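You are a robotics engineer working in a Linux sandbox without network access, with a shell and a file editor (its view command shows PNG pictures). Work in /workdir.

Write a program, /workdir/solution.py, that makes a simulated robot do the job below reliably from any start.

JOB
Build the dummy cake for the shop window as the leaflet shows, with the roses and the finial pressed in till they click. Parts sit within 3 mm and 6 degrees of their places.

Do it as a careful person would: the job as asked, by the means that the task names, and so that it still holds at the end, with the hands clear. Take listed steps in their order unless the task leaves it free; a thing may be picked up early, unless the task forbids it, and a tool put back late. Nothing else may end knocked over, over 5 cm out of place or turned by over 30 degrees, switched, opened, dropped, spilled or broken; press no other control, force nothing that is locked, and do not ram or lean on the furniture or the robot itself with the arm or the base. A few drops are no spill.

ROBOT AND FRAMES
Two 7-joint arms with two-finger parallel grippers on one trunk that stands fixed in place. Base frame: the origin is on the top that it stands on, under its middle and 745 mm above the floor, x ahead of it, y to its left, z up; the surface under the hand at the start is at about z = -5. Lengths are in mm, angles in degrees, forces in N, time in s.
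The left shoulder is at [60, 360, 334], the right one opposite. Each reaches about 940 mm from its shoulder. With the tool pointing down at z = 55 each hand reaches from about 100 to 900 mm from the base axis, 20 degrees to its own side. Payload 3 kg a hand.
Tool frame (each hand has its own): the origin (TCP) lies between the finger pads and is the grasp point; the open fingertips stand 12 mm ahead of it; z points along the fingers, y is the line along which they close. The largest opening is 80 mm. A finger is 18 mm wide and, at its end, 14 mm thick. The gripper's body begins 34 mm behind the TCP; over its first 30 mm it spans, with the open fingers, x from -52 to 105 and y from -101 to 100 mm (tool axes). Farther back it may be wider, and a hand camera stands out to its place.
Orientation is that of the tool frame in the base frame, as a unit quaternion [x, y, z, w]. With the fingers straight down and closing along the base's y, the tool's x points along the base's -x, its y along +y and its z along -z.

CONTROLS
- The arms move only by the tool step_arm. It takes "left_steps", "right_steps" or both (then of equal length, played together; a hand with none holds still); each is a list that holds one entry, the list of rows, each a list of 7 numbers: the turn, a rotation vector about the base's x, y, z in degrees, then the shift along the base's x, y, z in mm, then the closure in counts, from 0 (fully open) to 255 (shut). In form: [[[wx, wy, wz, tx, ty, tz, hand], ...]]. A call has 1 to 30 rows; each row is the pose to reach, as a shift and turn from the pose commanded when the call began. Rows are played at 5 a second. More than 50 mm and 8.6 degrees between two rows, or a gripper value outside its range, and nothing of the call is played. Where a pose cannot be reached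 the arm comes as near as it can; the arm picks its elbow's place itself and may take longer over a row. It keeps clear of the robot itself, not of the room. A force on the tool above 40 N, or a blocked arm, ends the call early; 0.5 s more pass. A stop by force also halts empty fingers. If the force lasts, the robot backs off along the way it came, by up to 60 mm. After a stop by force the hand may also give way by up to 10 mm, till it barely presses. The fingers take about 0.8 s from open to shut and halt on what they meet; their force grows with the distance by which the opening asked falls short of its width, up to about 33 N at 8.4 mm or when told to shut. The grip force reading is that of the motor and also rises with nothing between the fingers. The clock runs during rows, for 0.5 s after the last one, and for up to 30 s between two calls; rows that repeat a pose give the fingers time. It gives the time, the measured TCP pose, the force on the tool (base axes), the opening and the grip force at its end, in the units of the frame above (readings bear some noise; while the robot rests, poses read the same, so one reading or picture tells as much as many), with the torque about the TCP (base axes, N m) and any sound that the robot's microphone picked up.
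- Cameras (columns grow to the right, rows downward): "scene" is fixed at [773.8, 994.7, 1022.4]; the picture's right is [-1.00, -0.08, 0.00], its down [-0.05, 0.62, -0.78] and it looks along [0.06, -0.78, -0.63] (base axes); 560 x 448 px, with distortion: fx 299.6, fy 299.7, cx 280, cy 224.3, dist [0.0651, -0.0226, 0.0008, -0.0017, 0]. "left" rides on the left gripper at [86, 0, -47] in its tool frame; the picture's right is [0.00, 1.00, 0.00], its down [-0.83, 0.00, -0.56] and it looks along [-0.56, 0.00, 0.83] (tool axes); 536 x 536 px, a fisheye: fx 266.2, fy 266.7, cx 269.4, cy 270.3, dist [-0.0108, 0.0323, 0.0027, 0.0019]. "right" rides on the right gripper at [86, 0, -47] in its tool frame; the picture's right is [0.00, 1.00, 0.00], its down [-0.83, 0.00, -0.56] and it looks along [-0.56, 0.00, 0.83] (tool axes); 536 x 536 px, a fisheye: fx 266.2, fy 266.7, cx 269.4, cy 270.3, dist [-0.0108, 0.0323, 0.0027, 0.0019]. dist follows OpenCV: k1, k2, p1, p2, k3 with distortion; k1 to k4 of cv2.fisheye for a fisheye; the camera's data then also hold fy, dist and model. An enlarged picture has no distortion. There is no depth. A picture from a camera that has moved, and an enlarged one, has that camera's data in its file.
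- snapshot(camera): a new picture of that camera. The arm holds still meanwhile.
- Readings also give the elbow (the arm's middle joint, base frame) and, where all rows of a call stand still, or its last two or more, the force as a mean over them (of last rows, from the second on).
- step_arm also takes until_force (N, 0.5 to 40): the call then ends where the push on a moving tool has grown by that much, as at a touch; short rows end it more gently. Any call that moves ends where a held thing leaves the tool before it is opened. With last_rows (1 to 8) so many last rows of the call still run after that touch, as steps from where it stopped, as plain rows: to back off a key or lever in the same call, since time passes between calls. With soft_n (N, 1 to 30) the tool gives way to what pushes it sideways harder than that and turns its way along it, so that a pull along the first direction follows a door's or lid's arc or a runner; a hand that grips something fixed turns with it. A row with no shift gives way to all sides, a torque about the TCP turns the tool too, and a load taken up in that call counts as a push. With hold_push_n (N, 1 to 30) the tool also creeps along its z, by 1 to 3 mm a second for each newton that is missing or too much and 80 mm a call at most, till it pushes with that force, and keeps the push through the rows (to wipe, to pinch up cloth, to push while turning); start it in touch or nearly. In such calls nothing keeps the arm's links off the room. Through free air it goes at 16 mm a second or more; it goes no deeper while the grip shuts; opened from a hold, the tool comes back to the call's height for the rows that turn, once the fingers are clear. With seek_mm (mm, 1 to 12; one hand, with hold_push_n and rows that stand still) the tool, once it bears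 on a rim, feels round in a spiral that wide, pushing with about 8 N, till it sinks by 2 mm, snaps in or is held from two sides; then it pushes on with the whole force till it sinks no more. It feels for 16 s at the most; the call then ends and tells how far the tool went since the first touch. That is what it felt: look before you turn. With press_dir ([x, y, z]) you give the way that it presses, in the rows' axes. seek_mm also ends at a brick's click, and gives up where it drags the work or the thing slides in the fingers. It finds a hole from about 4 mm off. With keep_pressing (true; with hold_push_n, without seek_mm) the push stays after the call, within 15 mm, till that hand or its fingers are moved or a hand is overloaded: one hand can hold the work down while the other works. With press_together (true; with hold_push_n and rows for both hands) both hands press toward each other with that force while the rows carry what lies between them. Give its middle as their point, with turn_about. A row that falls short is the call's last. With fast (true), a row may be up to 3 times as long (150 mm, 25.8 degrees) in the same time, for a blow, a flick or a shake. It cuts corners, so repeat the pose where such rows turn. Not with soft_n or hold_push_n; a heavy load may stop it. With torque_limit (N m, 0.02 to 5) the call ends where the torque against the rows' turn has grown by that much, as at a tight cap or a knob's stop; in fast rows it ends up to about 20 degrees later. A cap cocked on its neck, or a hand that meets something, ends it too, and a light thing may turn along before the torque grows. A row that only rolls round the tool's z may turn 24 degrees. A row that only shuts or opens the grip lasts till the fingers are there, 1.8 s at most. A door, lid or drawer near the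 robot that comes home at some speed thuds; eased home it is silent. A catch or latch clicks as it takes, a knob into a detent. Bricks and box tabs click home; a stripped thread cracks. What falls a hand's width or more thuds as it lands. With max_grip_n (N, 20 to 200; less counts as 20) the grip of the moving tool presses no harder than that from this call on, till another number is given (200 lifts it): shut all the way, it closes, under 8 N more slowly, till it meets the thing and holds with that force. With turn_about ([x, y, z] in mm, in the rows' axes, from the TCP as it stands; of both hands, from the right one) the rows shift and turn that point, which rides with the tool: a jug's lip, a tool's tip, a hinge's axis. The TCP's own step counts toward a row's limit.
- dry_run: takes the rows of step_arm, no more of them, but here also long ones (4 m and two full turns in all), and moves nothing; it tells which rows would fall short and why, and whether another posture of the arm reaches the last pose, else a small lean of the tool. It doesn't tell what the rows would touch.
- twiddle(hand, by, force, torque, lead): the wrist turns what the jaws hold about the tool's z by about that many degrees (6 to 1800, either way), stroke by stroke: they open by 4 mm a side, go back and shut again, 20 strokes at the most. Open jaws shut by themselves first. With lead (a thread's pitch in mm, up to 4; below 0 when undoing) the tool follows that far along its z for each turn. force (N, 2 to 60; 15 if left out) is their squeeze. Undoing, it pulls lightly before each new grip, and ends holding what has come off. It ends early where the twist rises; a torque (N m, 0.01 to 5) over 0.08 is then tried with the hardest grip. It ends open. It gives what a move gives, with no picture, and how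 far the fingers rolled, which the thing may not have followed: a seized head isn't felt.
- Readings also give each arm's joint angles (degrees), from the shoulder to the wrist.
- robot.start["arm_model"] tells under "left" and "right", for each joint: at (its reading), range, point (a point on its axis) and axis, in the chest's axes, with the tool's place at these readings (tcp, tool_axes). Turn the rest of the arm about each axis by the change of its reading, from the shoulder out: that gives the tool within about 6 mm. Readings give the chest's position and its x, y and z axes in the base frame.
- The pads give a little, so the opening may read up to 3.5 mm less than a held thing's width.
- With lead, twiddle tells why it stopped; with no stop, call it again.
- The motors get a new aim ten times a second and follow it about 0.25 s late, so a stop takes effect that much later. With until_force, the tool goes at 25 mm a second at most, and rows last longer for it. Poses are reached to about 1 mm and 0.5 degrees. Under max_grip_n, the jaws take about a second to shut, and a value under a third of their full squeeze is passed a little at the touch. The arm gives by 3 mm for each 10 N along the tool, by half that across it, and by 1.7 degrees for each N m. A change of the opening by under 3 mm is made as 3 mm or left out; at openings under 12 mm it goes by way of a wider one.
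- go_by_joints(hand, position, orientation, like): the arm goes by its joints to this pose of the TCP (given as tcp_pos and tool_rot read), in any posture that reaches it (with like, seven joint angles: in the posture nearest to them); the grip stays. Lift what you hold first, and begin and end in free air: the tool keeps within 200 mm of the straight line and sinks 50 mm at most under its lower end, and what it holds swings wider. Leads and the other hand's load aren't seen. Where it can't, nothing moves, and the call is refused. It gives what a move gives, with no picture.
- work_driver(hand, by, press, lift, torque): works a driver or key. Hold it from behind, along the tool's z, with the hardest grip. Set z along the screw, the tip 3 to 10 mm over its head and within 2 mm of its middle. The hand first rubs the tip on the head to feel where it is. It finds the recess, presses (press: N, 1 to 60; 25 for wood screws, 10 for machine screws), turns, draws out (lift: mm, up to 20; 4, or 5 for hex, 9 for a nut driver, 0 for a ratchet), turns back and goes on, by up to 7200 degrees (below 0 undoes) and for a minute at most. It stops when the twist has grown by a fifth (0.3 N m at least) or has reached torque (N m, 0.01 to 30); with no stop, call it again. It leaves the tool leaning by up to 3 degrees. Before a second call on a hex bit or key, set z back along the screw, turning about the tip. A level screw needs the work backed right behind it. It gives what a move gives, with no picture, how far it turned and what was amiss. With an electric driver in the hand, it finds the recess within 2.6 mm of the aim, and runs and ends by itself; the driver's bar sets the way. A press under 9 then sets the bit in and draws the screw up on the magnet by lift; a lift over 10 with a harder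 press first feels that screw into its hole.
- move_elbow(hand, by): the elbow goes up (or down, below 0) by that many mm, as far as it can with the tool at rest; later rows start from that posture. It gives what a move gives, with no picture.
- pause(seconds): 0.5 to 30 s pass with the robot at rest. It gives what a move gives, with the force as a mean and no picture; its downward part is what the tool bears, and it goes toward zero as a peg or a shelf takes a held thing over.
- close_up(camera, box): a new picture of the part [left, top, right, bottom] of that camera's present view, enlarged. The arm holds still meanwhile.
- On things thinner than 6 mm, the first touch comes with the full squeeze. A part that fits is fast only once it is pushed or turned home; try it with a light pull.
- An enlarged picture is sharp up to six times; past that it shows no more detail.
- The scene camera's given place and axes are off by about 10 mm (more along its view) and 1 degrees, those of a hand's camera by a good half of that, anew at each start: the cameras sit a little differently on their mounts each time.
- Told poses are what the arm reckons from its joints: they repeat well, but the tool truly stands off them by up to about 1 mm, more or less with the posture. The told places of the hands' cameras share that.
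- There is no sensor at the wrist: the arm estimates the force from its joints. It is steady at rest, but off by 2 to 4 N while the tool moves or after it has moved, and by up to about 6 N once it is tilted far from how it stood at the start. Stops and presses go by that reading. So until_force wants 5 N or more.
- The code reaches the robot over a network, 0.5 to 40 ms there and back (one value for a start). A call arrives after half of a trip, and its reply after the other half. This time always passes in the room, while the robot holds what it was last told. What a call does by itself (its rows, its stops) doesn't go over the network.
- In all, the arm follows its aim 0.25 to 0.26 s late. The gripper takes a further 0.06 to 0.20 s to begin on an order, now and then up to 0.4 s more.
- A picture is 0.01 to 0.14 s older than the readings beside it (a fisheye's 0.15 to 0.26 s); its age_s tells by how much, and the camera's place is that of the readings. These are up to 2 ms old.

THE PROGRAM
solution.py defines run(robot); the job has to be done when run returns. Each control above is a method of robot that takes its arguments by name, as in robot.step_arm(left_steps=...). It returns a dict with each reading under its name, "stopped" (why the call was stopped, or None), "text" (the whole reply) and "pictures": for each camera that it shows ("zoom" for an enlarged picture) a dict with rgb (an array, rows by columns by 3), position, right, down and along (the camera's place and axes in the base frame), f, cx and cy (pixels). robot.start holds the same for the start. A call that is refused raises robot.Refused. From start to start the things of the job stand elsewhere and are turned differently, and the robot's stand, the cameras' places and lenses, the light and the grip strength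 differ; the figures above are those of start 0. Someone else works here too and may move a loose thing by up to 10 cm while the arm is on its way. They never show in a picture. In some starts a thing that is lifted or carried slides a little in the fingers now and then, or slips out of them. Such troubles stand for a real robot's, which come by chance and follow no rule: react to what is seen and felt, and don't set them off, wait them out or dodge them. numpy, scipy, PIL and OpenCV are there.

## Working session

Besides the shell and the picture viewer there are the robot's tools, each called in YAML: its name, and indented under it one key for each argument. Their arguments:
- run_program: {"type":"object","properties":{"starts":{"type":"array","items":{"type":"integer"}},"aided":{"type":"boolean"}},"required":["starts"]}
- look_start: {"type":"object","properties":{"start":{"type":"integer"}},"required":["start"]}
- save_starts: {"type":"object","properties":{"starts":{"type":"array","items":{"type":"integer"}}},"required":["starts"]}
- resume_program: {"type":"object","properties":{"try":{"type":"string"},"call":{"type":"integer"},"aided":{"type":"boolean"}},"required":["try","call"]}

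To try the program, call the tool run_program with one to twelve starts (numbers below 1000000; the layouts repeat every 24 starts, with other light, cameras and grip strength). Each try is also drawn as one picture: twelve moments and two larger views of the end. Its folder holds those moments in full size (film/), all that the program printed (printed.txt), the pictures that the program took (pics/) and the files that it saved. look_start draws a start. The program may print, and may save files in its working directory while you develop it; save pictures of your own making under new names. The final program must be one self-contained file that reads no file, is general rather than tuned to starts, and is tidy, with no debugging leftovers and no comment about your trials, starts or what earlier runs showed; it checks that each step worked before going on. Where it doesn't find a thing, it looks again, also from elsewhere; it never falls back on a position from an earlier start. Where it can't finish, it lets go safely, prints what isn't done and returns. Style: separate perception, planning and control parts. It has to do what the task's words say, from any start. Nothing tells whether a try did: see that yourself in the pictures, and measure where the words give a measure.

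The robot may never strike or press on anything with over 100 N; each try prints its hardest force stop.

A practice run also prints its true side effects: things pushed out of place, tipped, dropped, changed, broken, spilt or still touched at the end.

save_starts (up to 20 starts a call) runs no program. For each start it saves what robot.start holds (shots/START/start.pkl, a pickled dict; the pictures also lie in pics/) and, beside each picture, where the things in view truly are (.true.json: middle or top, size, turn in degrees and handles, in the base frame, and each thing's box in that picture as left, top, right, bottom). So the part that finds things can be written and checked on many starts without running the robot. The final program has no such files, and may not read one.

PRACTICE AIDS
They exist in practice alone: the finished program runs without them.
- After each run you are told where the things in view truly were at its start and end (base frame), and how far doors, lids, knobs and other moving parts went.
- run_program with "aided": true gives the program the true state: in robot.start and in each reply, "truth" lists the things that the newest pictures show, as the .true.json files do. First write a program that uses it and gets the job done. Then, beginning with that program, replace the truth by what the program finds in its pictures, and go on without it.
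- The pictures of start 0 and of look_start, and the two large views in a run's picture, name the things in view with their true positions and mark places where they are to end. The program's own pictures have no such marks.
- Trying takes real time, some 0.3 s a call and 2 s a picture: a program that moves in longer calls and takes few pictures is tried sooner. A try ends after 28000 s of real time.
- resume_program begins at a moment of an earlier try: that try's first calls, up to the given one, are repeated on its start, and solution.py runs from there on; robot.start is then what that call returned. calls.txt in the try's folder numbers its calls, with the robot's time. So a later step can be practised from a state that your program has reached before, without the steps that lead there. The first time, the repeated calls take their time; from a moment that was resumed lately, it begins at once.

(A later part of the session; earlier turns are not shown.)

```bash
cd /workdir; mkdir -p tmp; cat > tmp/sheet.py <<'E'
import pickle,cv2,numpy as np,json
for g in range(4):
    rows=[]
    ims=[]
    for s in range(g*6,g*6+6):
        d=pickle.load(open(f'shots/{s}/start.pkl','rb'))
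        ims.append(d['pictures']['scene']['rgb'])
    im=np.vstack([np.hstack(ims[:3]),np.hstack(ims[3:])])
    cv2.imwrite(f'tmp/scene{g}.png',im[...,::-1])
for s in range(24):
    d=pickle.load(open(f'shots/{s}/start.pkl','rb'))
    print('==',s,d['left_tcp_pos'],d['right_tcp_pos'],d['pictures']['scene']['position'],d['left_tool_rot'], d['chest position'])
    T={}
    for c in('scene','left','right'):
        for t in json.load(open(f'shots/{s}/pics/000_{c}.true.json'))['things']:
            T[(t['name'],tuple(t.get('centre',t.get('top',[]))))]=t
    for k,t in sorted(T.items()):
        if s<4 or 'pillar' not in k[0] and 'rose' not in k[0]: print('  ',k,t['size'],t['yaw'],t['tilt'],{a:b for a,b in t.items() if a not in('name','centre','size','yaw','tilt','box')})
    from collections import Counter
    print(Counter((k[0],tuple(t['size'])) for k,t in T.items()))
E
python3 tmp/sheet.py
```

```text
== 0 [459.3, 506.5, 385.4] [525.1, 11.1, 319.0] [ 773.8  994.7 1022.4] [0.0, 1.0, 0.0, -0.001] [-0.0, -0.0, 334.0]
   ('cake pillar', (379.0, 445.0, 5.0)) [20.0, 20.0, 69.0] 72.0 90 {'foot_top_z': [-9.0, 18.0]}
   ('cake pillar', (490.0, 253.0, 45.0)) [20.0, 20.0, 69.0] 93.0 0 {'foot_top_z': [11.0, 79.0]}
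   ('cake pillar', (502.0, 468.0, 5.0)) [20.0, 20.0, 69.0] 109.0 90 {'foot_top_z': [-7.0, 17.0]}
   ('cake pillar', (725.0, 158.0, 17.0)) [20.0, 20.0, 69.0] -77.0 87 {'foot_top_z': [3.0, 31.0]}
   ('cake pillar', (737.0, 259.0, 29.0)) [20.0, 20.0, 69.0] 84.0 0 {'foot_top_z': [-5.0, 64.0]}
   ('cake pillar', (749.0, 386.0, 5.0)) [20.0, 20.0, 69.0] 20.0 90 {'foot_top_z': [-7.0, 17.0]}
   ('middle cake tier', (554.0, -198.0, 48.0)) [153.0, 153.0, 78.0] 113.0 0 {'foot_top_z': [9.0, 86.0]}
   ('pink sugar rose', (445.0, 236.0, 20.0)) [23.0, 23.0, 32.0] -163.0 90 {'foot_top_z': [6.0, 33.0]}
   ('pink sugar rose', (569.0, 494.0, 6.0)) [23.0, 23.0, 32.0] -120.0 90 {'foot_top_z': [-8.0, 20.0]}
   ('pink sugar rose', (652.0, 262.0, 28.0)) [23.0, 23.0, 32.0] 3.0 0 {'foot_top_z': [12.0, 44.0]}
   ('pink sugar rose', (704.0, 249.0, 20.0)) [23.0, 23.0, 32.0] -44.0 90 {'foot_top_z': [6.0, 33.0]}
   ('pink sugar rose', (704.0, 362.0, 18.0)) [23.0, 23.0, 32.0] -162.0 61 {'foot_top_z': [-2.0, 38.0]}
   ('pink sugar rose', (774.0, 401.0, 4.0)) [23.0, 23.0, 32.0] 108.0 61 {'foot_top_z': [-16.0, 24.0]}
   ('top cake tier', (718.0, -365.0, 42.0)) [98.0, 98.0, 67.0] -43.0 0 {'foot_top_z': [9.0, 75.0]}
   ('yellow sugar rose', (369.0, 307.0, 6.0)) [23.0, 23.0, 32.0] 5.0 90 {'foot_top_z': [-8.0, 20.0]}
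   ('yellow sugar rose', (706.0, 313.0, 20.0)) [23.0, 23.0, 32.0] -43.0 90 {'foot_top_z': [6.0, 33.0]}
Counter({('cake pillar', (20.0, 20.0, 69.0)): 6, ('pink sugar rose', (23.0, 23.0, 32.0)): 6, ('yellow sugar rose', (23.0, 23.0, 32.0)): 2, ('middle cake tier', (153.0, 153.0, 78.0)): 1, ('top cake tier', (98.0, 98.0, 67.0)): 1})
== 1 [563.2, 186.4, 340.3] [534.7, -234.3, 384.5] [ 930.6 1002.9  615.2] [0.001, 1.0, 0.0, 0.0] [-0.2, -0.0, 334.0]
   ('cake pillar', (329.0, 186.0, 6.0)) [19.0, 19.0, 65.0] 153.0 90 {'foot_top_z': [-6.0, 17.0]}
   ('cake pillar', (431.0, 274.0, 44.0)) [19.0, 19.0, 65.0] 92.0 0 {'foot_top_z': [12.0, 76.0]}
   ('cake pillar', (640.0, 134.0, 19.0)) [19.0, 19.0, 65.0] -148.0 90 {'foot_top_z': [7.0, 30.0]}
   ('cake pillar', (671.0, 276.0, 29.0)) [19.0, 19.0, 65.0] 77.0 0 {'foot_top_z': [-3.0, 62.0]}
   ('cake pillar', (684.0, 89.0, 11.0)) [19.0, 19.0, 65.0] -88.0 72 {'foot_top_z': [-10.0, 32.0]}
   ('cake pillar', (687.0, 39.0, 29.0)) [19.0, 19.0, 65.0] -87.0 0 {'foot_top_z': [-3.0, 62.0]}
   ('middle cake tier', (506.0, -303.0, 46.0)) [145.0, 145.0, 73.0] 109.0 0 {'foot_top_z': [10.0, 83.0]}
   ('pink sugar rose', (399.0, 132.0, 20.0)) [21.0, 21.0, 31.0] -44.0 90 {'foot_top_z': [10.0, 31.0]}
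   ('pink sugar rose', (551.0, 344.0, 7.0)) [21.0, 21.0, 31.0] -153.0 90 {'foot_top_z': [-3.0, 18.0]}
   ('pink sugar rose', (630.0, 354.0, 7.0)) [21.0, 21.0, 31.0] -102.0 90 {'foot_top_z': [-3.0, 18.0]}
   ('pink sugar rose', (638.0, 184.0, 20.0)) [21.0, 21.0, 31.0] -51.0 90 {'foot_top_z': [9.0, 32.0]}
   ('pink sugar rose', (667.0, -172.0, 20.0)) [21.0, 21.0, 31.0] 157.0 90 {'foot_top_z': [7.0, 33.0]}
   ('pink sugar rose', (669.0, 137.0, 10.0)) [21.0, 21.0, 31.0] -19.0 108 {'foot_top_z': [-7.0, 27.0]}
   ('top cake tier', (679.0, -424.0, 41.0)) [93.0, 93.0, 63.0] -104.0 0 {'foot_top_z': [10.0, 73.0]}
   ('yellow sugar rose', (352.0, 309.0, 12.0)) [21.0, 21.0, 31.0] 176.0 180 {'foot_top_z': [-3.0, 27.0]}
   ('yellow sugar rose', (382.0, 248.0, 20.0)) [21.0, 21.0, 31.0] -86.0 90 {'foot_top_z': [7.0, 33.0]}
Counter({('cake pillar', (19.0, 19.0, 65.0)): 6, ('pink sugar rose', (21.0, 21.0, 31.0)): 6, ('yellow sugar rose', (21.0, 21.0, 31.0)): 2, ('middle cake tier', (145.0, 145.0, 73.0)): 1, ('top cake tier', (93.0, 93.0, 63.0)): 1})
== 2 [408.8, 363.9, 367.9] [642.0, -118.3, 321.2] [1461.5 1493.8 1163.2] [0.0, 1.0, 0.0, 0.0] [0.0, -0.1, 333.9]
   ('cake pillar', (331.0, 349.0, 24.0)) [19.0, 19.0, 67.0] -31.0 0 {'foot_top_z': [-9.0, 58.0]}
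   ('cake pillar', (355.0, 473.0, 24.0)) [19.0, 19.0, 67.0] 61.0 0 {'foot_top_z': [-9.0, 58.0]}
   ('cake pillar', (458.0, 427.0, 40.0)) [19.0, 19.0, 67.0] 97.0 0 {'foot_top_z': [6.0, 73.0]}
   ('cake pillar', (552.0, 491.0, 24.0)) [19.0, 19.0, 67.0] -156.0 0 {'foot_top_z': [-9.0, 58.0]}
   ('cake pillar', (592.0, 315.0, 14.0)) [19.0, 19.0, 67.0] -178.0 90 {'foot_top_z': [2.0, 25.0]}
   ('cake pillar', (663.0, 109.0, 24.0)) [19.0, 19.0, 67.0] 88.0 0 {'foot_top_z': [-9.0, 58.0]}
   ('middle cake tier', (490.0, -162.0, 42.0)) [149.0, 149.0, 75.0] 117.0 0 {'foot_top_z': [4.0, 80.0]}
   ('pink sugar rose', (281.0, 416.0, 2.0)) [22.0, 22.0, 31.0] 84.0 90 {'foot_top_z': [-12.0, 15.0]}
   ('pink sugar rose', (464.0, 378.0, 23.0)) [22.0, 22.0, 31.0] 7.0 0 {'foot_top_z': [7.0, 39.0]}
   ('pink sugar rose', (480.0, 484.0, 2.0)) [22.0, 22.0, 31.0] 44.0 90 {'foot_top_z': [-9.0, 13.0]}
   ('pink sugar rose', (660.0, 388.0, 2.0)) [22.0, 22.0, 31.0] 57.0 90 {'foot_top_z': [-12.0, 15.0]}
   ('pink sugar rose', (664.0, 2.0, 15.0)) [22.0, 22.0, 31.0] 135.0 90 {'foot_top_z': [2.0, 28.0]}
   ('pink sugar rose', (713.0, 43.0, 2.0)) [22.0, 22.0, 31.0] 174.0 90 {'foot_top_z': [-12.0, 15.0]}
   ('top cake tier', (658.0, -313.0, 37.0)) [95.0, 95.0, 65.0] -144.0 0 {'foot_top_z': [4.0, 69.0]}
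   ('yellow sugar rose', (605.0, 244.0, 15.0)) [22.0, 22.0, 31.0] 61.0 90 {'foot_top_z': [2.0, 28.0]}
   ('yellow sugar rose', (638.0, 160.0, 15.0)) [22.0, 22.0, 31.0] -173.0 90 {'foot_top_z': [2.0, 28.0]}
Counter({('cake pillar', (19.0, 19.0, 67.0)): 6, ('pink sugar rose', (22.0, 22.0, 31.0)): 6, ('yellow sugar rose', (22.0, 22.0, 31.0)): 2, ('middle cake tier', (149.0, 149.0, 75.0)): 1, ('top cake tier', (95.0, 95.0, 65.0)): 1})
== 3 [501.6, 249.2, 314.7] [673.4, -164.5, 329.8] [2831.    94.6 1459.7] [-0.001, 1.0, 0.0, 0.0] [-0.1, 0.2, 334.2]
   ('cake pillar', (392.0, 118.0, 5.0)) [19.0, 19.0, 66.0] -89.0 90 {'foot_top_z': [-8.0, 18.0]}
   ('cake pillar', (500.0, 107.0, 44.0)) [19.0, 19.0, 66.0] 89.0 0 {'foot_top_z': [11.0, 77.0]}
   ('cake pillar', (501.0, 156.0, 44.0)) [19.0, 19.0, 66.0] 88.0 0 {'foot_top_z': [11.0, 77.0]}
   ('cake pillar', (577.0, 292.0, 29.0)) [19.0, 19.0, 66.0] 111.0 0 {'foot_top_z': [-4.0, 62.0]}
   ('cake pillar', (699.0, 84.0, 18.0)) [19.0, 19.0, 66.0] -175.0 90 {'foot_top_z': [7.0, 30.0]}
   ('cake pillar', (747.0, -2.0, 11.0)) [19.0, 19.0, 66.0] -96.0 72 {'foot_top_z': [-10.0, 32.0]}
   ('middle cake tier', (542.0, -353.0, 46.0)) [146.0, 146.0, 74.0] -154.0 0 {'foot_top_z': [9.0, 83.0]}
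   ('pink sugar rose', (411.0, -6.0, 5.0)) [22.0, 22.0, 31.0] -108.0 60 {'foot_top_z': [-16.0, 25.0]}
   ('pink sugar rose', (423.0, 225.0, 11.0)) [22.0, 22.0, 31.0] -162.0 180 {'foot_top_z': [-4.0, 27.0]}
   ('pink sugar rose', (440.0, 325.0, 7.0)) [22.0, 22.0, 31.0] -3.0 90 {'foot_top_z': [-7.0, 21.0]}
   ('pink sugar rose', (647.0, 302.0, 6.0)) [22.0, 22.0, 31.0] -19.0 90 {'foot_top_z': [-7.0, 20.0]}
   ('pink sugar rose', (688.0, 28.0, 18.0)) [22.0, 22.0, 31.0] -110.0 62 {'foot_top_z': [-1.0, 37.0]}
   ('pink sugar rose', (702.0, 269.0, 20.0)) [22.0, 22.0, 31.0] -50.0 90 {'foot_top_z': [6.0, 33.0]}
   ('top cake tier', (733.0, -443.0, 37.0)) [94.0, 94.0, 64.0] 23.0 12 {'foot_top_z': [-7.0, 81.0]}
   ('yellow sugar rose', (724.0, 138.0, 18.0)) [22.0, 22.0, 31.0] -134.0 62 {'foot_top_z': [-1.0, 37.0]}
   ('yellow sugar rose', (800.0, 133.0, 4.0)) [22.0, 22.0, 31.0] 17.0 56 {'foot_top_z': [-16.0, 23.0]}
Counter({('cake pillar', (19.0, 19.0, 66.0)): 6, ('pink sugar rose', (22.0, 22.0, 31.0)): 6, ('yellow sugar rose', (22.0, 22.0, 31.0)): 2, ('middle cake tier', (146.0, 146.0, 74.0)): 1, ('top cake tier', (94.0, 94.0, 64.0)): 1})
== 4 [436.9, 282.3, 334.1] [512.6, -149.7, 280.4] [1462.4 1135.6 1146.4] [0.001, 1.0, 0.0, 0.0] [0.1, -0.0, 334.1]
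   ('middle cake tier', (468.0, -312.0, 49.0)) [152.0, 152.0, 77.0] 104.0 0 {'foot_top_z': [10.0, 87.0]}
   ('top cake tier', (651.0, -430.0, 44.0)) [98.0, 98.0, 66.0] 40.0 0 {'foot_top_z': [10.0, 77.0]}
Counter({('cake pillar', (20.0, 20.0, 68.0)): 6, ('pink sugar rose', (22.0, 22.0, 32.0)): 6, ('yellow sugar rose', (22.0, 22.0, 32.0)): 2, ('middle cake tier', (152.0, 152.0, 77.0)): 1, ('top cake tier', (98.0, 98.0, 66.0)): 1})
== 5 [495.4, 243.3, 366.5] [570.3, -207.6, 338.1] [1525.4  819.   771.8] [0.0, 1.0, 0.0, -0.001] [0.0, -0.2, 334.3]
   ('middle cake tier', (484.0, -475.0, 45.0)) [147.0, 147.0, 75.0] 174.0 0 {'foot_top_z': [8.0, 83.0]}
   ('top cake tier', (664.0, -474.0, 40.0)) [94.0, 94.0, 64.0] -19.0 0 {'foot_top_z': [8.0, 72.0]}
Counter({('cake pillar', (19.0, 19.0, 66.0)): 6, ('pink sugar rose', (22.0, 22.0, 31.0)): 6, ('yellow sugar rose', (22.0, 22.0, 31.0)): 2, ('middle cake tier', (147.0, 147.0, 75.0)): 1, ('top cake tier', (94.0, 94.0, 64.0)): 1})
== 6 [516.0, 430.9, 327.3] [560.8, -17.8, 278.9] [2057.  1797.2  845.2] [-0.001, 1.0, 0.0, 0.0] [-0.0, 0.1, 333.9]
   ('middle cake tier', (457.0, -207.0, 42.0)) [150.0, 150.0, 76.0] 110.0 0 {'foot_top_z': [4.0, 80.0]}
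   ('top cake tier', (554.0, -378.0, 37.0)) [96.0, 96.0, 65.0] -127.0 0 {'foot_top_z': [4.0, 69.0]}
Counter({('cake pillar', (19.0, 19.0, 67.0)): 6, ('pink sugar rose', (22.0, 22.0, 32.0)): 6, ('yellow sugar rose', (22.0, 22.0, 32.0)): 2, ('middle cake tier', (150.0, 150.0, 76.0)): 1, ('top cake tier', (96.0, 96.0, 65.0)): 1})
== 7 [492.9, 298.9, 361.8] [601.6, -189.2, 356.0] [1699.7 1359.5  710.2] [0.0, 1.0, 0.0, 0.0] [0.2, 0.0, 334.0]
   ('middle cake tier', (560.0, -329.0, 43.0)) [153.0, 153.0, 77.0] 110.0 0 {'foot_top_z': [4.0, 81.0]}
   ('top cake tier', (676.0, -500.0, 37.0)) [98.0, 98.0, 67.0] 124.0 0 {'foot_top_z': [4.0, 71.0]}
Counter({('cake pillar', (20.0, 20.0, 69.0)): 6, ('pink sugar rose', (23.0, 23.0, 32.0)): 6, ('yellow sugar rose', (23.0, 23.0, 32.0)): 2, ('middle cake tier', (153.0, 153.0, 77.0)): 1, ('top cake tier', (98.0, 98.0, 67.0)): 1})
== 8 [586.0, 280.5, 277.1] [555.8, -233.5, 352.3] [ 2504.5 -3218.   1086.5] [-0.001, 1.0, 0.0, 0.0] [-0.1, 0.0, 333.9]
   ('middle cake tier', (477.0, -335.0, 46.0)) [148.0, 148.0, 75.0] 113.0 0 {'foot_top_z': [8.0, 83.0]}
   ('top cake tier', (597.0, -527.0, 37.0)) [95.0, 95.0, 65.0] 124.0 12 {'foot_top_z': [-9.0, 82.0]}
Counter({('cake pillar', (19.0, 19.0, 67.0)): 6, ('pink sugar rose', (22.0, 22.0, 31.0)): 6, ('yellow sugar rose', (22.0, 22.0, 31.0)): 2, ('middle cake tier', (148.0, 148.0, 75.0)): 1, ('top cake tier', (95.0, 95.0, 65.0)): 1})
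== 9 [516.8, 333.0, 276.4] [516.2, -164.3, 318.2] [1111.1  894.3 1003.4] [0.0, 1.0, 0.0, 0.0] [0.1, 0.0, 334.0]
   ('middle cake tier', (399.0, -350.0, 44.0)) [152.0, 152.0, 77.0] 79.0 0 {'foot_top_z': [6.0, 83.0]}
   ('top cake tier', (629.0, -417.0, 39.0)) [97.0, 97.0, 66.0] -164.0 0 {'foot_top_z': [6.0, 72.0]}
Counter({('cake pillar', (19.0, 19.0, 68.0)): 6, ('pink sugar rose', (22.0, 22.0, 32.0)): 6, ('yellow sugar rose', (22.0, 22.0, 32.0)): 2, ('middle cake tier', (152.0, 152.0, 77.0)): 1, ('top cake tier', (97.0, 97.0, 66.0)): 1})
== 10 [547.9, 194.0, 380.6] [534.7, -171.2, 332.3] [1102.2  931.8  707.9] [0.0, 1.0, 0.0, 0.0] [0.3, 0.2, 334.2]
   ('middle cake tier', (470.0, -368.0, 45.0)) [149.0, 149.0, 76.0] 90.0 0 {'foot_top_z': [7.0, 83.0]}
   ('top cake tier', (640.0, -364.0, 40.0)) [96.0, 96.0, 65.0] -76.0 0 {'foot_top_z': [7.0, 72.0]}
Counter({('cake pillar', (19.0, 19.0, 67.0)): 6, ('pink sugar rose', (22.0, 22.0, 32.0)): 6, ('yellow sugar rose', (22.0, 22.0, 32.0)): 2, ('middle cake tier', (149.0, 149.0, 76.0)): 1, ('top cake tier', (96.0, 96.0, 65.0)): 1})
== 11 [501.9, 282.2, 348.7] [655.7, -79.6, 333.2] [1141.8 1757.5 1086.2] [0.0, 1.0, 0.0, 0.0] [0.0, 0.0, 334.0]
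   ('middle cake tier', (445.0, -319.0, 45.0)) [144.0, 144.0, 73.0] 94.0 0 {'foot_top_z': [8.0, 81.0]}
   ('top cake tier', (690.0, -306.0, 36.0)) [92.0, 92.0, 63.0] -122.0 12 {'foot_top_z': [-9.0, 80.0]}
Counter({('cake pillar', (18.0, 18.0, 65.0)): 6, ('pink sugar rose', (21.0, 21.0, 31.0)): 6, ('yellow sugar rose', (21.0, 21.0, 31.0)): 2, ('middle cake tier', (144.0, 144.0, 73.0)): 1, ('top cake tier', (92.0, 92.0, 63.0)): 1})
== 12 [450.9, 487.3, 384.6] [583.5, -81.2, 321.8] [ 910.4 1128.7  598.6] [0.0, 1.0, 0.001, 0.0] [-0.1, -0.0, 333.9]
   ('middle cake tier', (478.0, -252.0, 46.0)) [147.0, 147.0, 75.0] -84.0 0 {'foot_top_z': [9.0, 83.0]}
   ('top cake tier', (685.0, -241.0, 41.0)) [94.0, 94.0, 64.0] -152.0 0 {'foot_top_z': [9.0, 73.0]}
Counter({('cake pillar', (19.0, 19.0, 66.0)): 6, ('pink sugar rose', (22.0, 22.0, 31.0)): 6, ('yellow sugar rose', (22.0, 22.0, 31.0)): 2, ('middle cake tier', (147.0, 147.0, 75.0)): 1, ('top cake tier', (94.0, 94.0, 64.0)): 1})
== 13 [577.0, 368.0, 338.6] [481.1, -64.0, 374.2] [1297.   609.7 1569.5] [0.0, 1.0, 0.0, 0.0] [0.1, 0.0, 334.0]
   ('middle cake tier', (428.0, -281.0, 50.0)) [148.0, 148.0, 75.0] 169.0 0 {'foot_top_z': [12.0, 87.0]}
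   ('top cake tier', (588.0, -392.0, 44.0)) [95.0, 95.0, 65.0] -7.0 0 {'foot_top_z': [12.0, 77.0]}
Counter({('cake pillar', (19.0, 19.0, 67.0)): 6, ('pink sugar rose', (22.0, 22.0, 31.0)): 6, ('yellow sugar rose', (22.0, 22.0, 31.0)): 2, ('middle cake tier', (148.0, 148.0, 75.0)): 1, ('top cake tier', (95.0, 95.0, 65.0)): 1})
== 14 [529.6, 265.5, 282.0] [604.2, -232.1, 341.0] [1947.1 1094.6  954.2] [0.0, 1.0, 0.0, 0.0] [-0.1, -0.2, 333.8]
   ('middle cake tier', (505.0, -336.0, 50.0)) [150.0, 150.0, 76.0] 104.0 0 {'foot_top_z': [12.0, 88.0]}
   ('top cake tier', (576.0, -503.0, 45.0)) [96.0, 96.0, 65.0] 173.0 0 {'foot_top_z': [12.0, 78.0]}
Counter({('cake pillar', (19.0, 19.0, 67.0)): 6, ('pink sugar rose', (22.0, 22.0, 32.0)): 6, ('yellow sugar rose', (22.0, 22.0, 32.0)): 2, ('middle cake tier', (150.0, 150.0, 76.0)): 1, ('top cake tier', (96.0, 96.0, 65.0)): 1})
== 15 [518.7, 268.7, 317.2] [553.9, -155.5, 288.4] [1391.7 1750.1 1221.7] [0.001, 1.0, -0.001, 0.002] [-0.1, -0.1, 334.0]
   ('middle cake tier', (548.0, -297.0, 50.0)) [154.0, 154.0, 78.0] 111.0 0 {'foot_top_z': [11.0, 89.0]}
   ('top cake tier', (769.0, -409.0, 42.0)) [98.0, 98.0, 67.0] 162.0 14 {'foot_top_z': [-6.0, 89.0]}
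Counter({('cake pillar', (20.0, 20.0, 69.0)): 6, ('pink sugar rose', (23.0, 23.0, 32.0)): 6, ('yellow sugar rose', (23.0, 23.0, 32.0)): 2, ('middle cake tier', (154.0, 154.0, 78.0)): 1, ('top cake tier', (98.0, 98.0, 67.0)): 1})
== 16 [479.4, 197.9, 357.8] [652.3, -213.6, 305.7] [ 976.1 1331.5  798.8] [-0.001, 1.0, 0.0, -0.001] [0.2, -0.1, 334.1]
   ('middle cake tier', (501.0, -252.0, 51.0)) [149.0, 149.0, 75.0] 107.0 0 {'foot_top_z': [13.0, 89.0]}
   ('top cake tier', (630.0, -349.0, 46.0)) [96.0, 96.0, 65.0] 72.0 0 {'foot_top_z': [13.0, 78.0]}
Counter({('cake pillar', (19.0, 19.0, 67.0)): 6, ('pink sugar rose', (22.0, 22.0, 32.0)): 6, ('yellow sugar rose', (22.0, 22.0, 32.0)): 2, ('middle cake tier', (149.0, 149.0, 75.0)): 1, ('top cake tier', (96.0, 96.0, 65.0)): 1})
== 17 [532.5, 220.6, 369.6] [638.6, -162.5, 349.5] [1521.5 1276.1  969.8] [0.0, 1.0, 0.0, 0.0] [0.1, -0.0, 334.0]
   ('middle cake tier', (545.0, -387.0, 48.0)) [149.0, 149.0, 75.0] 107.0 0 {'foot_top_z': [11.0, 86.0]}
   ('top cake tier', (729.0, -473.0, 43.0)) [95.0, 95.0, 65.0] 89.0 0 {'foot_top_z': [11.0, 75.0]}
Counter({('cake pillar', (19.0, 19.0, 67.0)): 6, ('pink sugar rose', (22.0, 22.0, 31.0)): 6, ('yellow sugar rose', (22.0, 22.0, 31.0)): 2, ('middle cake tier', (149.0, 149.0, 75.0)): 1, ('top cake tier', (95.0, 95.0, 65.0)): 1})
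== 18 [482.6, 303.4, 363.5] [579.2, -215.8, 356.4] [1875.1 1239.   855.1] [0.0, 1.0, 0.0, 0.0] [-0.0, -0.0, 333.8]
   ('middle cake tier', (513.0, -313.0, 41.0)) [147.0, 147.0, 75.0] 108.0 0 {'foot_top_z': [4.0, 78.0]}
   ('top cake tier', (690.0, -468.0, 36.0)) [94.0, 94.0, 64.0] -21.0 0 {'foot_top_z': [4.0, 68.0]}
Counter({('cake pillar', (19.0, 19.0, 66.0)): 6, ('pink sugar rose', (22.0, 22.0, 31.0)): 6, ('yellow sugar rose', (22.0, 22.0, 31.0)): 2, ('middle cake tier', (147.0, 147.0, 75.0)): 1, ('top cake tier', (94.0, 94.0, 64.0)): 1})
== 19 [509.6, 200.3, 329.3] [599.6, -313.8, 364.2] [1344.1  564.3 1534. ] [0.0, 1.0, 0.0, 0.0] [0.1, 0.1, 334.0]
   ('middle cake tier', (536.0, -403.0, 50.0)) [156.0, 156.0, 79.0] 104.0 0 {'foot_top_z': [11.0, 90.0]}
   ('top cake tier', (666.0, -511.0, 45.0)) [100.0, 100.0, 68.0] 69.0 0 {'foot_top_z': [11.0, 79.0]}
Counter({('cake pillar', (20.0, 20.0, 70.0)): 6, ('pink sugar rose', (23.0, 23.0, 33.0)): 6, ('yellow sugar rose', (23.0, 23.0, 33.0)): 2, ('middle cake tier', (156.0, 156.0, 79.0)): 1, ('top cake tier', (100.0, 100.0, 68.0)): 1})
== 20 [512.3, 341.4, 321.3] [481.5, -59.8, 371.6] [2264.9 1982.5 1443.7] [-0.001, 1.0, 0.0, 0.0] [-0.2, -0.0, 333.9]
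   ('middle cake tier', (446.0, -272.0, 47.0)) [145.0, 145.0, 74.0] -37.0 0 {'foot_top_z': [10.0, 84.0]}
   ('top cake tier', (671.0, -315.0, 37.0)) [93.0, 93.0, 63.0] -77.0 11 {'foot_top_z': [-6.0, 80.0]}
Counter({('cake pillar', (19.0, 19.0, 65.0)): 6, ('pink sugar rose', (21.0, 21.0, 31.0)): 6, ('yellow sugar rose', (21.0, 21.0, 31.0)): 2, ('middle cake tier', (145.0, 145.0, 74.0)): 1, ('top cake tier', (93.0, 93.0, 63.0)): 1})
== 21 [521.4, 295.3, 368.2] [563.9, -145.6, 295.1] [1812.1 1220.4 1205.5] [0.0, 1.0, 0.0, 0.0] [0.2, -0.0, 333.9]
   ('middle cake tier', (477.0, -399.0, 49.0)) [148.0, 148.0, 75.0] 0.0 0 {'foot_top_z': [11.0, 86.0]}
   ('top cake tier', (696.0, -406.0, 40.0)) [95.0, 95.0, 65.0] 56.0 12 {'foot_top_z': [-6.0, 85.0]}
Counter({('cake pillar', (19.0, 19.0, 66.0)): 6, ('pink sugar rose', (22.0, 22.0, 31.0)): 6, ('yellow sugar rose', (22.0, 22.0, 31.0)): 2, ('middle cake tier', (148.0, 148.0, 75.0)): 1, ('top cake tier', (95.0, 95.0, 65.0)): 1})
== 22 [558.7, 362.3, 327.1] [517.0, -152.8, 379.5] [1135.4 1807.8  640.1] [0.0, 1.0, 0.0, 0.0] [-0.1, -0.0, 333.9]
   ('middle cake tier', (570.0, -309.0, 49.0)) [146.0, 146.0, 74.0] 78.0 0 {'foot_top_z': [12.0, 86.0]}
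   ('top cake tier', (738.0, -486.0, 40.0)) [94.0, 94.0, 64.0] -74.0 12 {'foot_top_z': [-3.0, 82.0]}
Counter({('cake pillar', (19.0, 19.0, 66.0)): 6, ('pink sugar rose', (22.0, 22.0, 31.0)): 6, ('yellow sugar rose', (22.0, 22.0, 31.0)): 2, ('middle cake tier', (146.0, 146.0, 74.0)): 1, ('top cake tier', (94.0, 94.0, 64.0)): 1})
== 23 [531.7, 174.5, 276.9] [531.9, -280.6, 280.7] [1140.1  941.6  586.7] [0.001, 1.0, 0.0, 0.0] [0.2, -0.1, 333.8]
   ('middle cake tier', (483.0, -446.0, 48.0)) [150.0, 150.0, 76.0] -77.0 0 {'foot_top_z': [10.0, 86.0]}
   ('top cake tier', (682.0, -517.0, 43.0)) [96.0, 96.0, 65.0] -56.0 0 {'foot_top_z': [10.0, 75.0]}
Counter({('cake pillar', (19.0, 19.0, 67.0)): 6, ('pink sugar rose', (22.0, 22.0, 32.0)): 6, ('yellow sugar rose', (22.0, 22.0, 32.0)): 2, ('middle cake tier', (150.0, 150.0, 76.0)): 1, ('top cake tier', (96.0, 96.0, 65.0)): 1})
```

View /workdir/tmp/scene0.png

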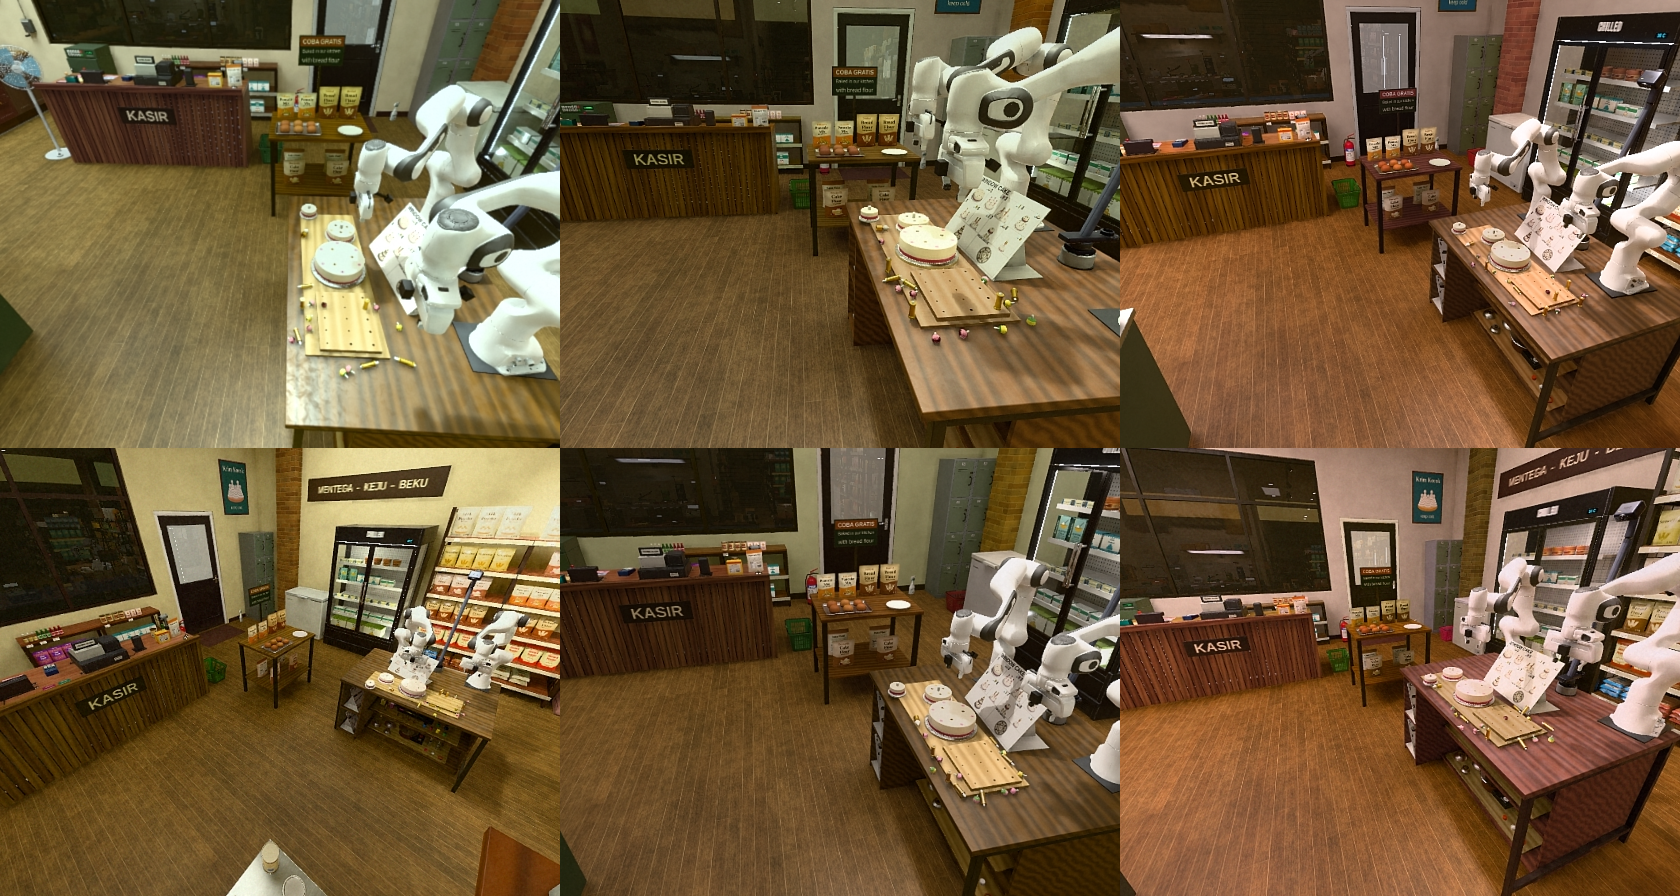

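```bash
cd /workdir; cat > tmp/sheet2.py <<'E'
import pickle,cv2,numpy as np,json
for g in range(6):
    ims=[];ims2=[]
    for s in range(g*4,g*4+4):
        d=pickle.load(open(f'shots/{s}/start.pkl','rb'))
        ims.append(d['pictures']['right']['rgb'][:400]);ims2.append(d['pictures']['left']['rgb'][:400])
    im=np.vstack([np.hstack([a,b]) for a,b in zip(ims,ims2)])
    cv2.imwrite(f'tmp/hand{g}.png',im[...,::-1])
E
python3 tmp/sheet2.py
```

```text
(no output)
```

View /workdir/tmp/hand0.png

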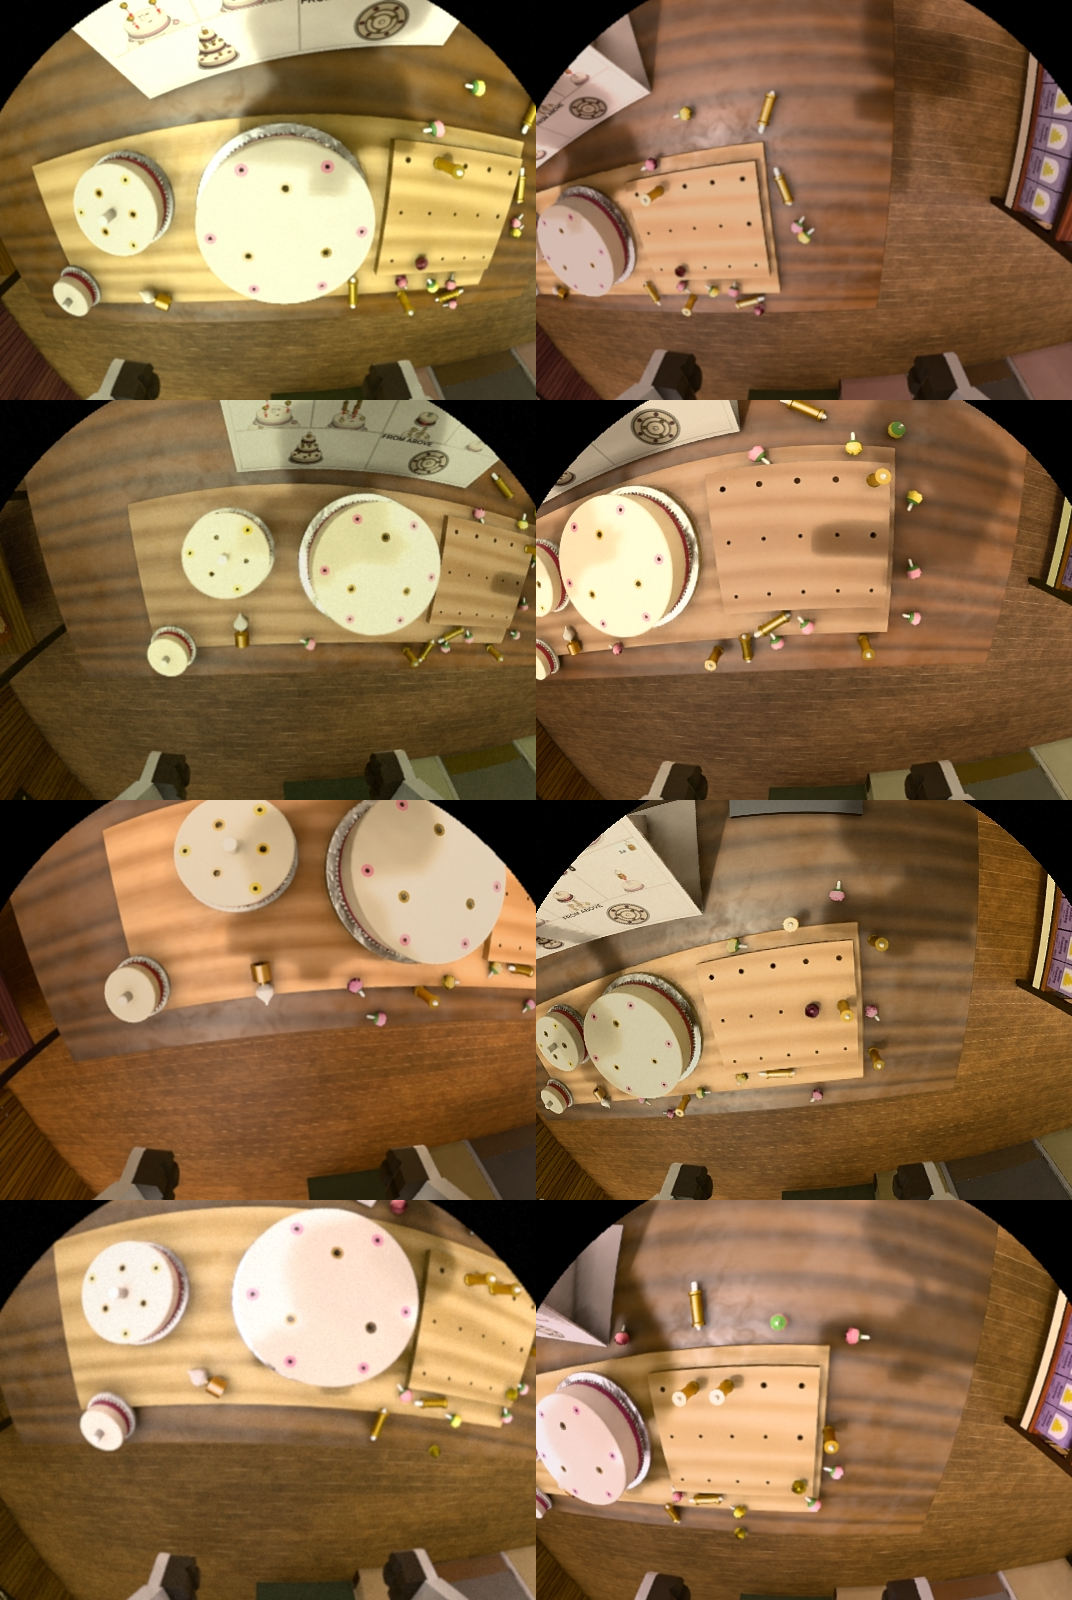

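```bash
cd /workdir; cat > solution.py <<'E'
import numpy as np, cv2, time, pickle
from scipy.spatial.transform import Rotation as R
def run(robot):
    s=robot.start
    print(s.get('truth'))
    r=robot.close_up(camera='scene',box=[375,170,490,290])
    print(r['text']); print({k:v for k,v in r['pictures']['zoom'].items() if k!='rgb'}, r['pictures']['zoom']['rgb'].shape)
    r=robot.close_up(camera='right',box=[140,200,280,290])
    print({k:v for k,v in r['pictures']['zoom'].items() if k!='rgb'}, r['pictures']['zoom']['rgb'].shape)
    r=robot.close_up(camera='left',box=[160,190,300,290])
    r=robot.close_up(camera='left',box=[300,10,400,120])
    rows=[[0,0,0,0,25*(i+1),0,0] for i in range(10)]
    r=robot.step_arm(left_steps=[rows])
    print(r['text'], r.keys(), r['pictures'].keys())
    rows=[[0,6*(i+1),0,5*(i+1),20*(i+1),-6*(i+1),0] for i in range(12)]
    r=robot.dry_run(right_steps=[rows])
    print(r['text'], r.keys())
    r=robot.step_arm(right_steps=[rows])
    print(r['text'], r.keys(), r['pictures'].keys())
    r=robot.snapshot(camera='right')
    print(r['text'])
    r=robot.close_up(camera='right',box=[120,100,420,400])
    print([a for a in dir(robot) if not a.startswith('_')])
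E
```

```text
(no output)
```

run_program:
  starts: [1]
  aided: true

```text
start 1: the program ran to its end; ended at 5 s after 9 calls; force stops 0; side effects: none; picture: runs/003_start1/film.png
truly, at the start (base frame, mm): middle cake tier middle [506.0, -303.0, 46.0], turned 109.0 degrees; top cake tier middle [679.0, -424.0, 41.0], turned -104.0 degrees; cake pillar middle [684.0, 89.0, 11.0], turned -88.0 degrees; cake pillar middle [671.0, 276.0, 29.0], turned 77.0 degrees; cake pillar middle [687.0, 39.0, 29.0], turned -87.0 degrees; cake pillar middle [640.0, 134.0, 19.0], turned -148.0 degrees; cake pillar middle [431.0, 274.0, 44.0], turned 92.0 degrees; cake pillar middle [329.0, 186.0, 6.0], turned 153.0 degrees; pink sugar rose middle [399.0, 132.0, 20.0], turned -44.0 degrees; pink sugar rose middle [630.0, 354.0, 7.0], turned -102.0 degrees; pink sugar rose middle [669.0, 137.0, 10.0], turned -19.0 degrees; pink sugar rose middle [551.0, 344.0, 7.0], turned -153.0 degrees; pink sugar rose middle [667.0, -172.0, 20.0], turned 157.0 degrees; pink sugar rose middle [638.0, 184.0, 20.0], turned -51.0 degrees; yellow sugar rose middle [352.0, 309.0, 12.0], turned 176.0 degrees; yellow sugar rose middle [382.0, 248.0, 20.0], turned -86.0 degrees
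truly, at the end (base frame, mm): middle cake tier middle [506.0, -303.0, 46.0], turned 109.0 degrees; top cake tier middle [679.0, -424.0, 41.0], turned -104.0 degrees; cake pillar middle [684.0, 89.0, 11.0], turned -88.0 degrees; cake pillar middle [671.0, 276.0, 29.0], turned 77.0 degrees; cake pillar middle [687.0, 39.0, 29.0], turned -87.0 degrees; cake pillar middle [640.0, 134.0, 19.0], turned -148.0 degrees; cake pillar middle [431.0, 274.0, 44.0], turned 92.0 degrees; cake pillar middle [329.0, 186.0, 6.0], turned 153.0 degrees; pink sugar rose middle [399.0, 132.0, 20.0], turned -44.0 degrees; pink sugar rose middle [630.0, 354.0, 7.0], turned -102.0 degrees; pink sugar rose middle [669.0, 137.0, 10.0], turned -19.0 degrees; pink sugar rose middle [551.0, 344.0, 7.0], turned -153.0 degrees; pink sugar rose middle [667.0, -172.0, 20.0], turned 157.0 degrees; pink sugar rose middle [638.0, 184.0, 20.0], turned -51.0 degrees; yellow sugar rose middle [352.0, 309.0, 12.0], turned 176.0 degrees; yellow sugar rose middle [382.0, 248.0, 20.0], turned -86.0 degrees
 0.1, -0.1]
right_ft_torque: [-0.02, 0.0, 0.0]
right_gripper_width: 80.0
right_finger_force: 0.1
right_joint angles: [8.0, -11.9, 6.4, 124.0, 1.4, 67.8, 13.8]
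right_elbow: [74.0, -349.0, 660.1]
left joints allow a turn about the tool's z of: [200.0, -120.0]
chest position: [-0.2, -0.0, 334.0]
chest axes: [[1.0, 0.0, 0.0], [0.0, 1.0, 0.0], [0.0, 0.0, 1.0]] dict_keys(['stopped', 'text', 'time_s', 'left_tcp_pos', 'left_tool_rot', 'left_ft_force', 'left_ft_torque', 'left_gripper_width', 'left_finger_force', 'left_joint angles', 'left_elbow', 'right_tcp_pos', 'right_tool_rot', 'right_ft_force', 'right_ft_torque', 'right_gripper_width', 'right_finger_force', 'right_joint angles', 'right_elbow', "left joints allow a turn about the tool's z of", 'chest position', 'chest axes', 'truth', 'pictures']) dict_keys([])
right hand would fall short: row 10, 11, 12 (row 10: the arm is stretched; short by 16.0 mm and 5.0 degrees; no clear posture reaches the last pose from here) dict_keys(['stopped', 'text', 'right hand would fall short', 'truth', 'pictures'])
time_s: 5.4
left_tcp_pos: [563.1, 436.2, 340.3]
left_tool_rot: [0.001, 1.0, 0.0, 0.0]
left_ft_force: [-0.6, 0.6, 1.1]
left_ft_torque: [-0.15, -0.11, -0.03]
left_gripper_width: 80.0
left_finger_force: 0.0
left_joint angles: [-0.9, -7.0, -7.5, 125.4, -1.0, 61.5, -7.9]
left_elbow: [103.1, 371.0, 658.1]
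right_tcp_pos: [579.8, -49.4, 328.1]
right_tool_rot: [0.0, 0.885, 0.0, -0.465]
right_ft_force: [2.8, 1.2, 0.1]
right_ft_torque: [0.11, -0.18, -0.08]
right_gripper_width: 80.0
right_finger_force: 0.1
right_joint angles: [14.3, 62.3, 25.2, 28.7, 11.1, 138.8, 41.7]
right_elbow: [355.9, -247.8, 415.0]
right hand out of reach, approached as far as the arm can: row 10 (row 10: the arm is stretched; short by 16.0 mm and 5.0 degrees)
right joints allow a turn about the tool's z of: [80.0, -260.0]
chest position: [-0.2, -0.0, 334.0]
chest axes: [[1.0, 0.0, 0.0], [0.0, 1.0, 0.0], [0.0, 0.0, 1.0]] dict_keys(['stopped', 'text', 'time_s', 'left_tcp_pos', 'left_tool_rot', 'left_ft_force', 'left_ft_torque', 'left_gripper_width', 'left_finger_force', 'left_joint angles', 'left_elbow', 'right_tcp_pos', 'right_tool_rot', 'right_ft_force', 'right_ft_torque', 'right_gripper_width', 'right_finger_force', 'right_joint angles', 'right_elbow', 'right hand out of reach, approached as far as the arm can', "right joints allow a turn about the tool's z of", 'chest position', 'chest axes', 'truth', 'pictures']) dict_keys([])
taken
['Refused', 'start']
```

```bash
cd /workdir; ls -R runs/003_start1; cut -c1-1500 runs/003_start1/printed.txt | head -12; cat runs/003_start1/calls.txt | cut -c1-200
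```

```text
runs/003_start1:
calls.txt
film
film.png
pics
printed.txt
solution.py

runs/003_start1/film:
00_0s.png
01_0s.png
02_0s.png
03_5s.png
04_5s.png
05_5s.png
06_5s.png
07_5s.png
08_5s.png
09_5s.png
10_5s.png
11_5s.png

runs/003_start1/pics:
000_left.json
000_left.png
000_right.json
000_right.png
000_scene.json
000_scene.png
001_zoom.json
001_zoom.png
002_zoom.json
002_zoom.png
003_zoom.json
003_zoom.png
004_zoom.json
004_zoom.png
009_right.json
009_right.png
010_zoom.json
010_zoom.png
[{'name': 'middle cake tier', 'centre': [506.0, -303.0, 46.0], 'size': [145.0, 145.0, 73.0], 'yaw': 109.0, 'tilt': 0, 'foot_top_z': [10.0, 83.0]}, {'name': 'top cake tier', 'centre': [679.0, -424.0, 41.0], 'size': [93.0, 93.0, 63.0], 'yaw': -104.0, 'tilt': 0, 'foot_top_z': [10.0, 73.0]}, {'name': 'cake pillar', 'centre': [684.0, 89.0, 11.0], 'size': [19.0, 19.0, 65.0], 'yaw': -88.0, 'tilt': 72, 'foot_top_z': [-10.0, 32.0]}, {'name': 'cake pillar', 'centre': [671.0, 276.0, 29.0], 'size': [19.0, 19.0, 65.0], 'yaw': 77.0, 'tilt': 0, 'foot_top_z': [-3.0, 62.0]}, {'name': 'cake pillar', 'centre': [687.0, 39.0, 29.0], 'size': [19.0, 19.0, 65.0], 'yaw': -87.0, 'tilt': 0, 'foot_top_z': [-3.0, 62.0]}, {'name': 'cake pillar', 'centre': [640.0, 134.0, 19.0], 'size': [19.0, 19.0, 65.0], 'yaw': -148.0, 'tilt': 90, 'foot_top_z': [7.0, 30.0]}, {'name': 'cake pillar', 'centre': [431.0, 274.0, 44.0], 'size': [19.0, 19.0, 65.0], 'yaw': 92.0, 'tilt': 0, 'foot_top_z': [12.0, 76.0]}, {'name': 'cake pillar', 'centre': [329.0, 186.0, 6.0], 'size': [19.0, 19.0, 65.0], 'yaw': 153.0, 'tilt': 90, 'foot_top_z': [-6.0, 17.0]}, {'name': 'pink sugar rose', 'centre': [399.0, 132.0, 20.0], 'size': [21.0, 21.0, 31.0], 'yaw': -44.0, 'tilt': 90, 'foot_top_z': [10.0, 31.0]}, {'name': 'pink sugar rose', 'centre': [630.0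, 354.0, 7.0], 'size': [21.0, 21.0, 31.0], 'yaw': -102.0, 'tilt': 90, 'foot_top_z': [-3.0, 18.0]}, {'name': 'pink sugar rose', 'centre': [669.0, 137.0, 10.0], 'size': [21.0, 21.0, 31.0], 'yaw': -19
3.74 times; it has an f, cx and cy of its own
{'position': array([ 930.6, 1002.9,  615.2]), 'right': array([-0.9959,  0.09  ,  0.    ]), 'down': array([ 0.0357,  0.3951, -0.9179]), 'along': array([-0.0826, -0.9142, -0.3967]), 'f': 1264.5, 'cx': -281.9, 'cy': 201.7, 'age_s': 0.079} (445, 560, 3)
{'position': array([ 447.8, -233.8,  432.6]), 'right': array([0.e+00, 1.e+00, 4.e-04]), 'down': array([ 8.265e-01, -1.000e-04,  5.629e-01]), 'along': array([ 5.629e-01,  3.000e-04, -8.265e-01]), 'f': 918.6, 'cx': 498.4, 'cy': 366.1, 'age_s': 0.252} (536, 536, 3)
time_s: 2.7
left_tcp_pos: [562.8, 436.5, 339.8]
left_tool_rot: [0.001, 1.0, -0.001, 0.0]
left_ft_force: [-0.9, -0.2, -0.1]
left_ft_torque: [-0.03, -0.31, -0.08]
left_gripper_width: 80.0
left_finger_force: 0.1
left_joint angles: [-0.9, -7.0, -7.5, 125.4, -0.9, 61.5, -8.1]
1 0.0 s close_up
2 0.1 s close_up
3 0.1 s close_up
4 0.1 s close_up
5 2.7 s step_arm
6 2.7 s dry_run
7 5.4 s step_arm
8 5.4 s snapshot
9 5.5 s close_up
```

```bash
cd /workdir; cat > tmp/tile.py <<'E'
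import sys,cv2,numpy as np
out=sys.argv[1]; n=int(sys.argv[2]); sz=int(sys.argv[3]); fs=sys.argv[4:]
ims=[]
for f in fs:
    a=cv2.imread(f); s=sz/max(a.shape[:2]); a=cv2.resize(a,None,fx=s,fy=s,interpolation=cv2.INTER_AREA if s<1 else cv2.INTER_CUBIC)
    b=np.zeros((sz,sz,3),np.uint8); b[:a.shape[0],:a.shape[1]]=a[:sz,:sz]
    cv2.putText(b,f.split('/')[-1][:-4],(3,14),0,0.5,(255,255,0),1); ims.append(b)
while len(ims)%n: ims.append(np.zeros((sz,sz,3),np.uint8))
cv2.imwrite(out,np.vstack([np.hstack(ims[i:i+n]) for i in range(0,len(ims),n)]))
E
python3 tmp/tile.py tmp/a.png 3 536 runs/003_start1/pics/00[1-9]*.png runs/003_start1/pics/01*.png
```

```text
(no output)
```

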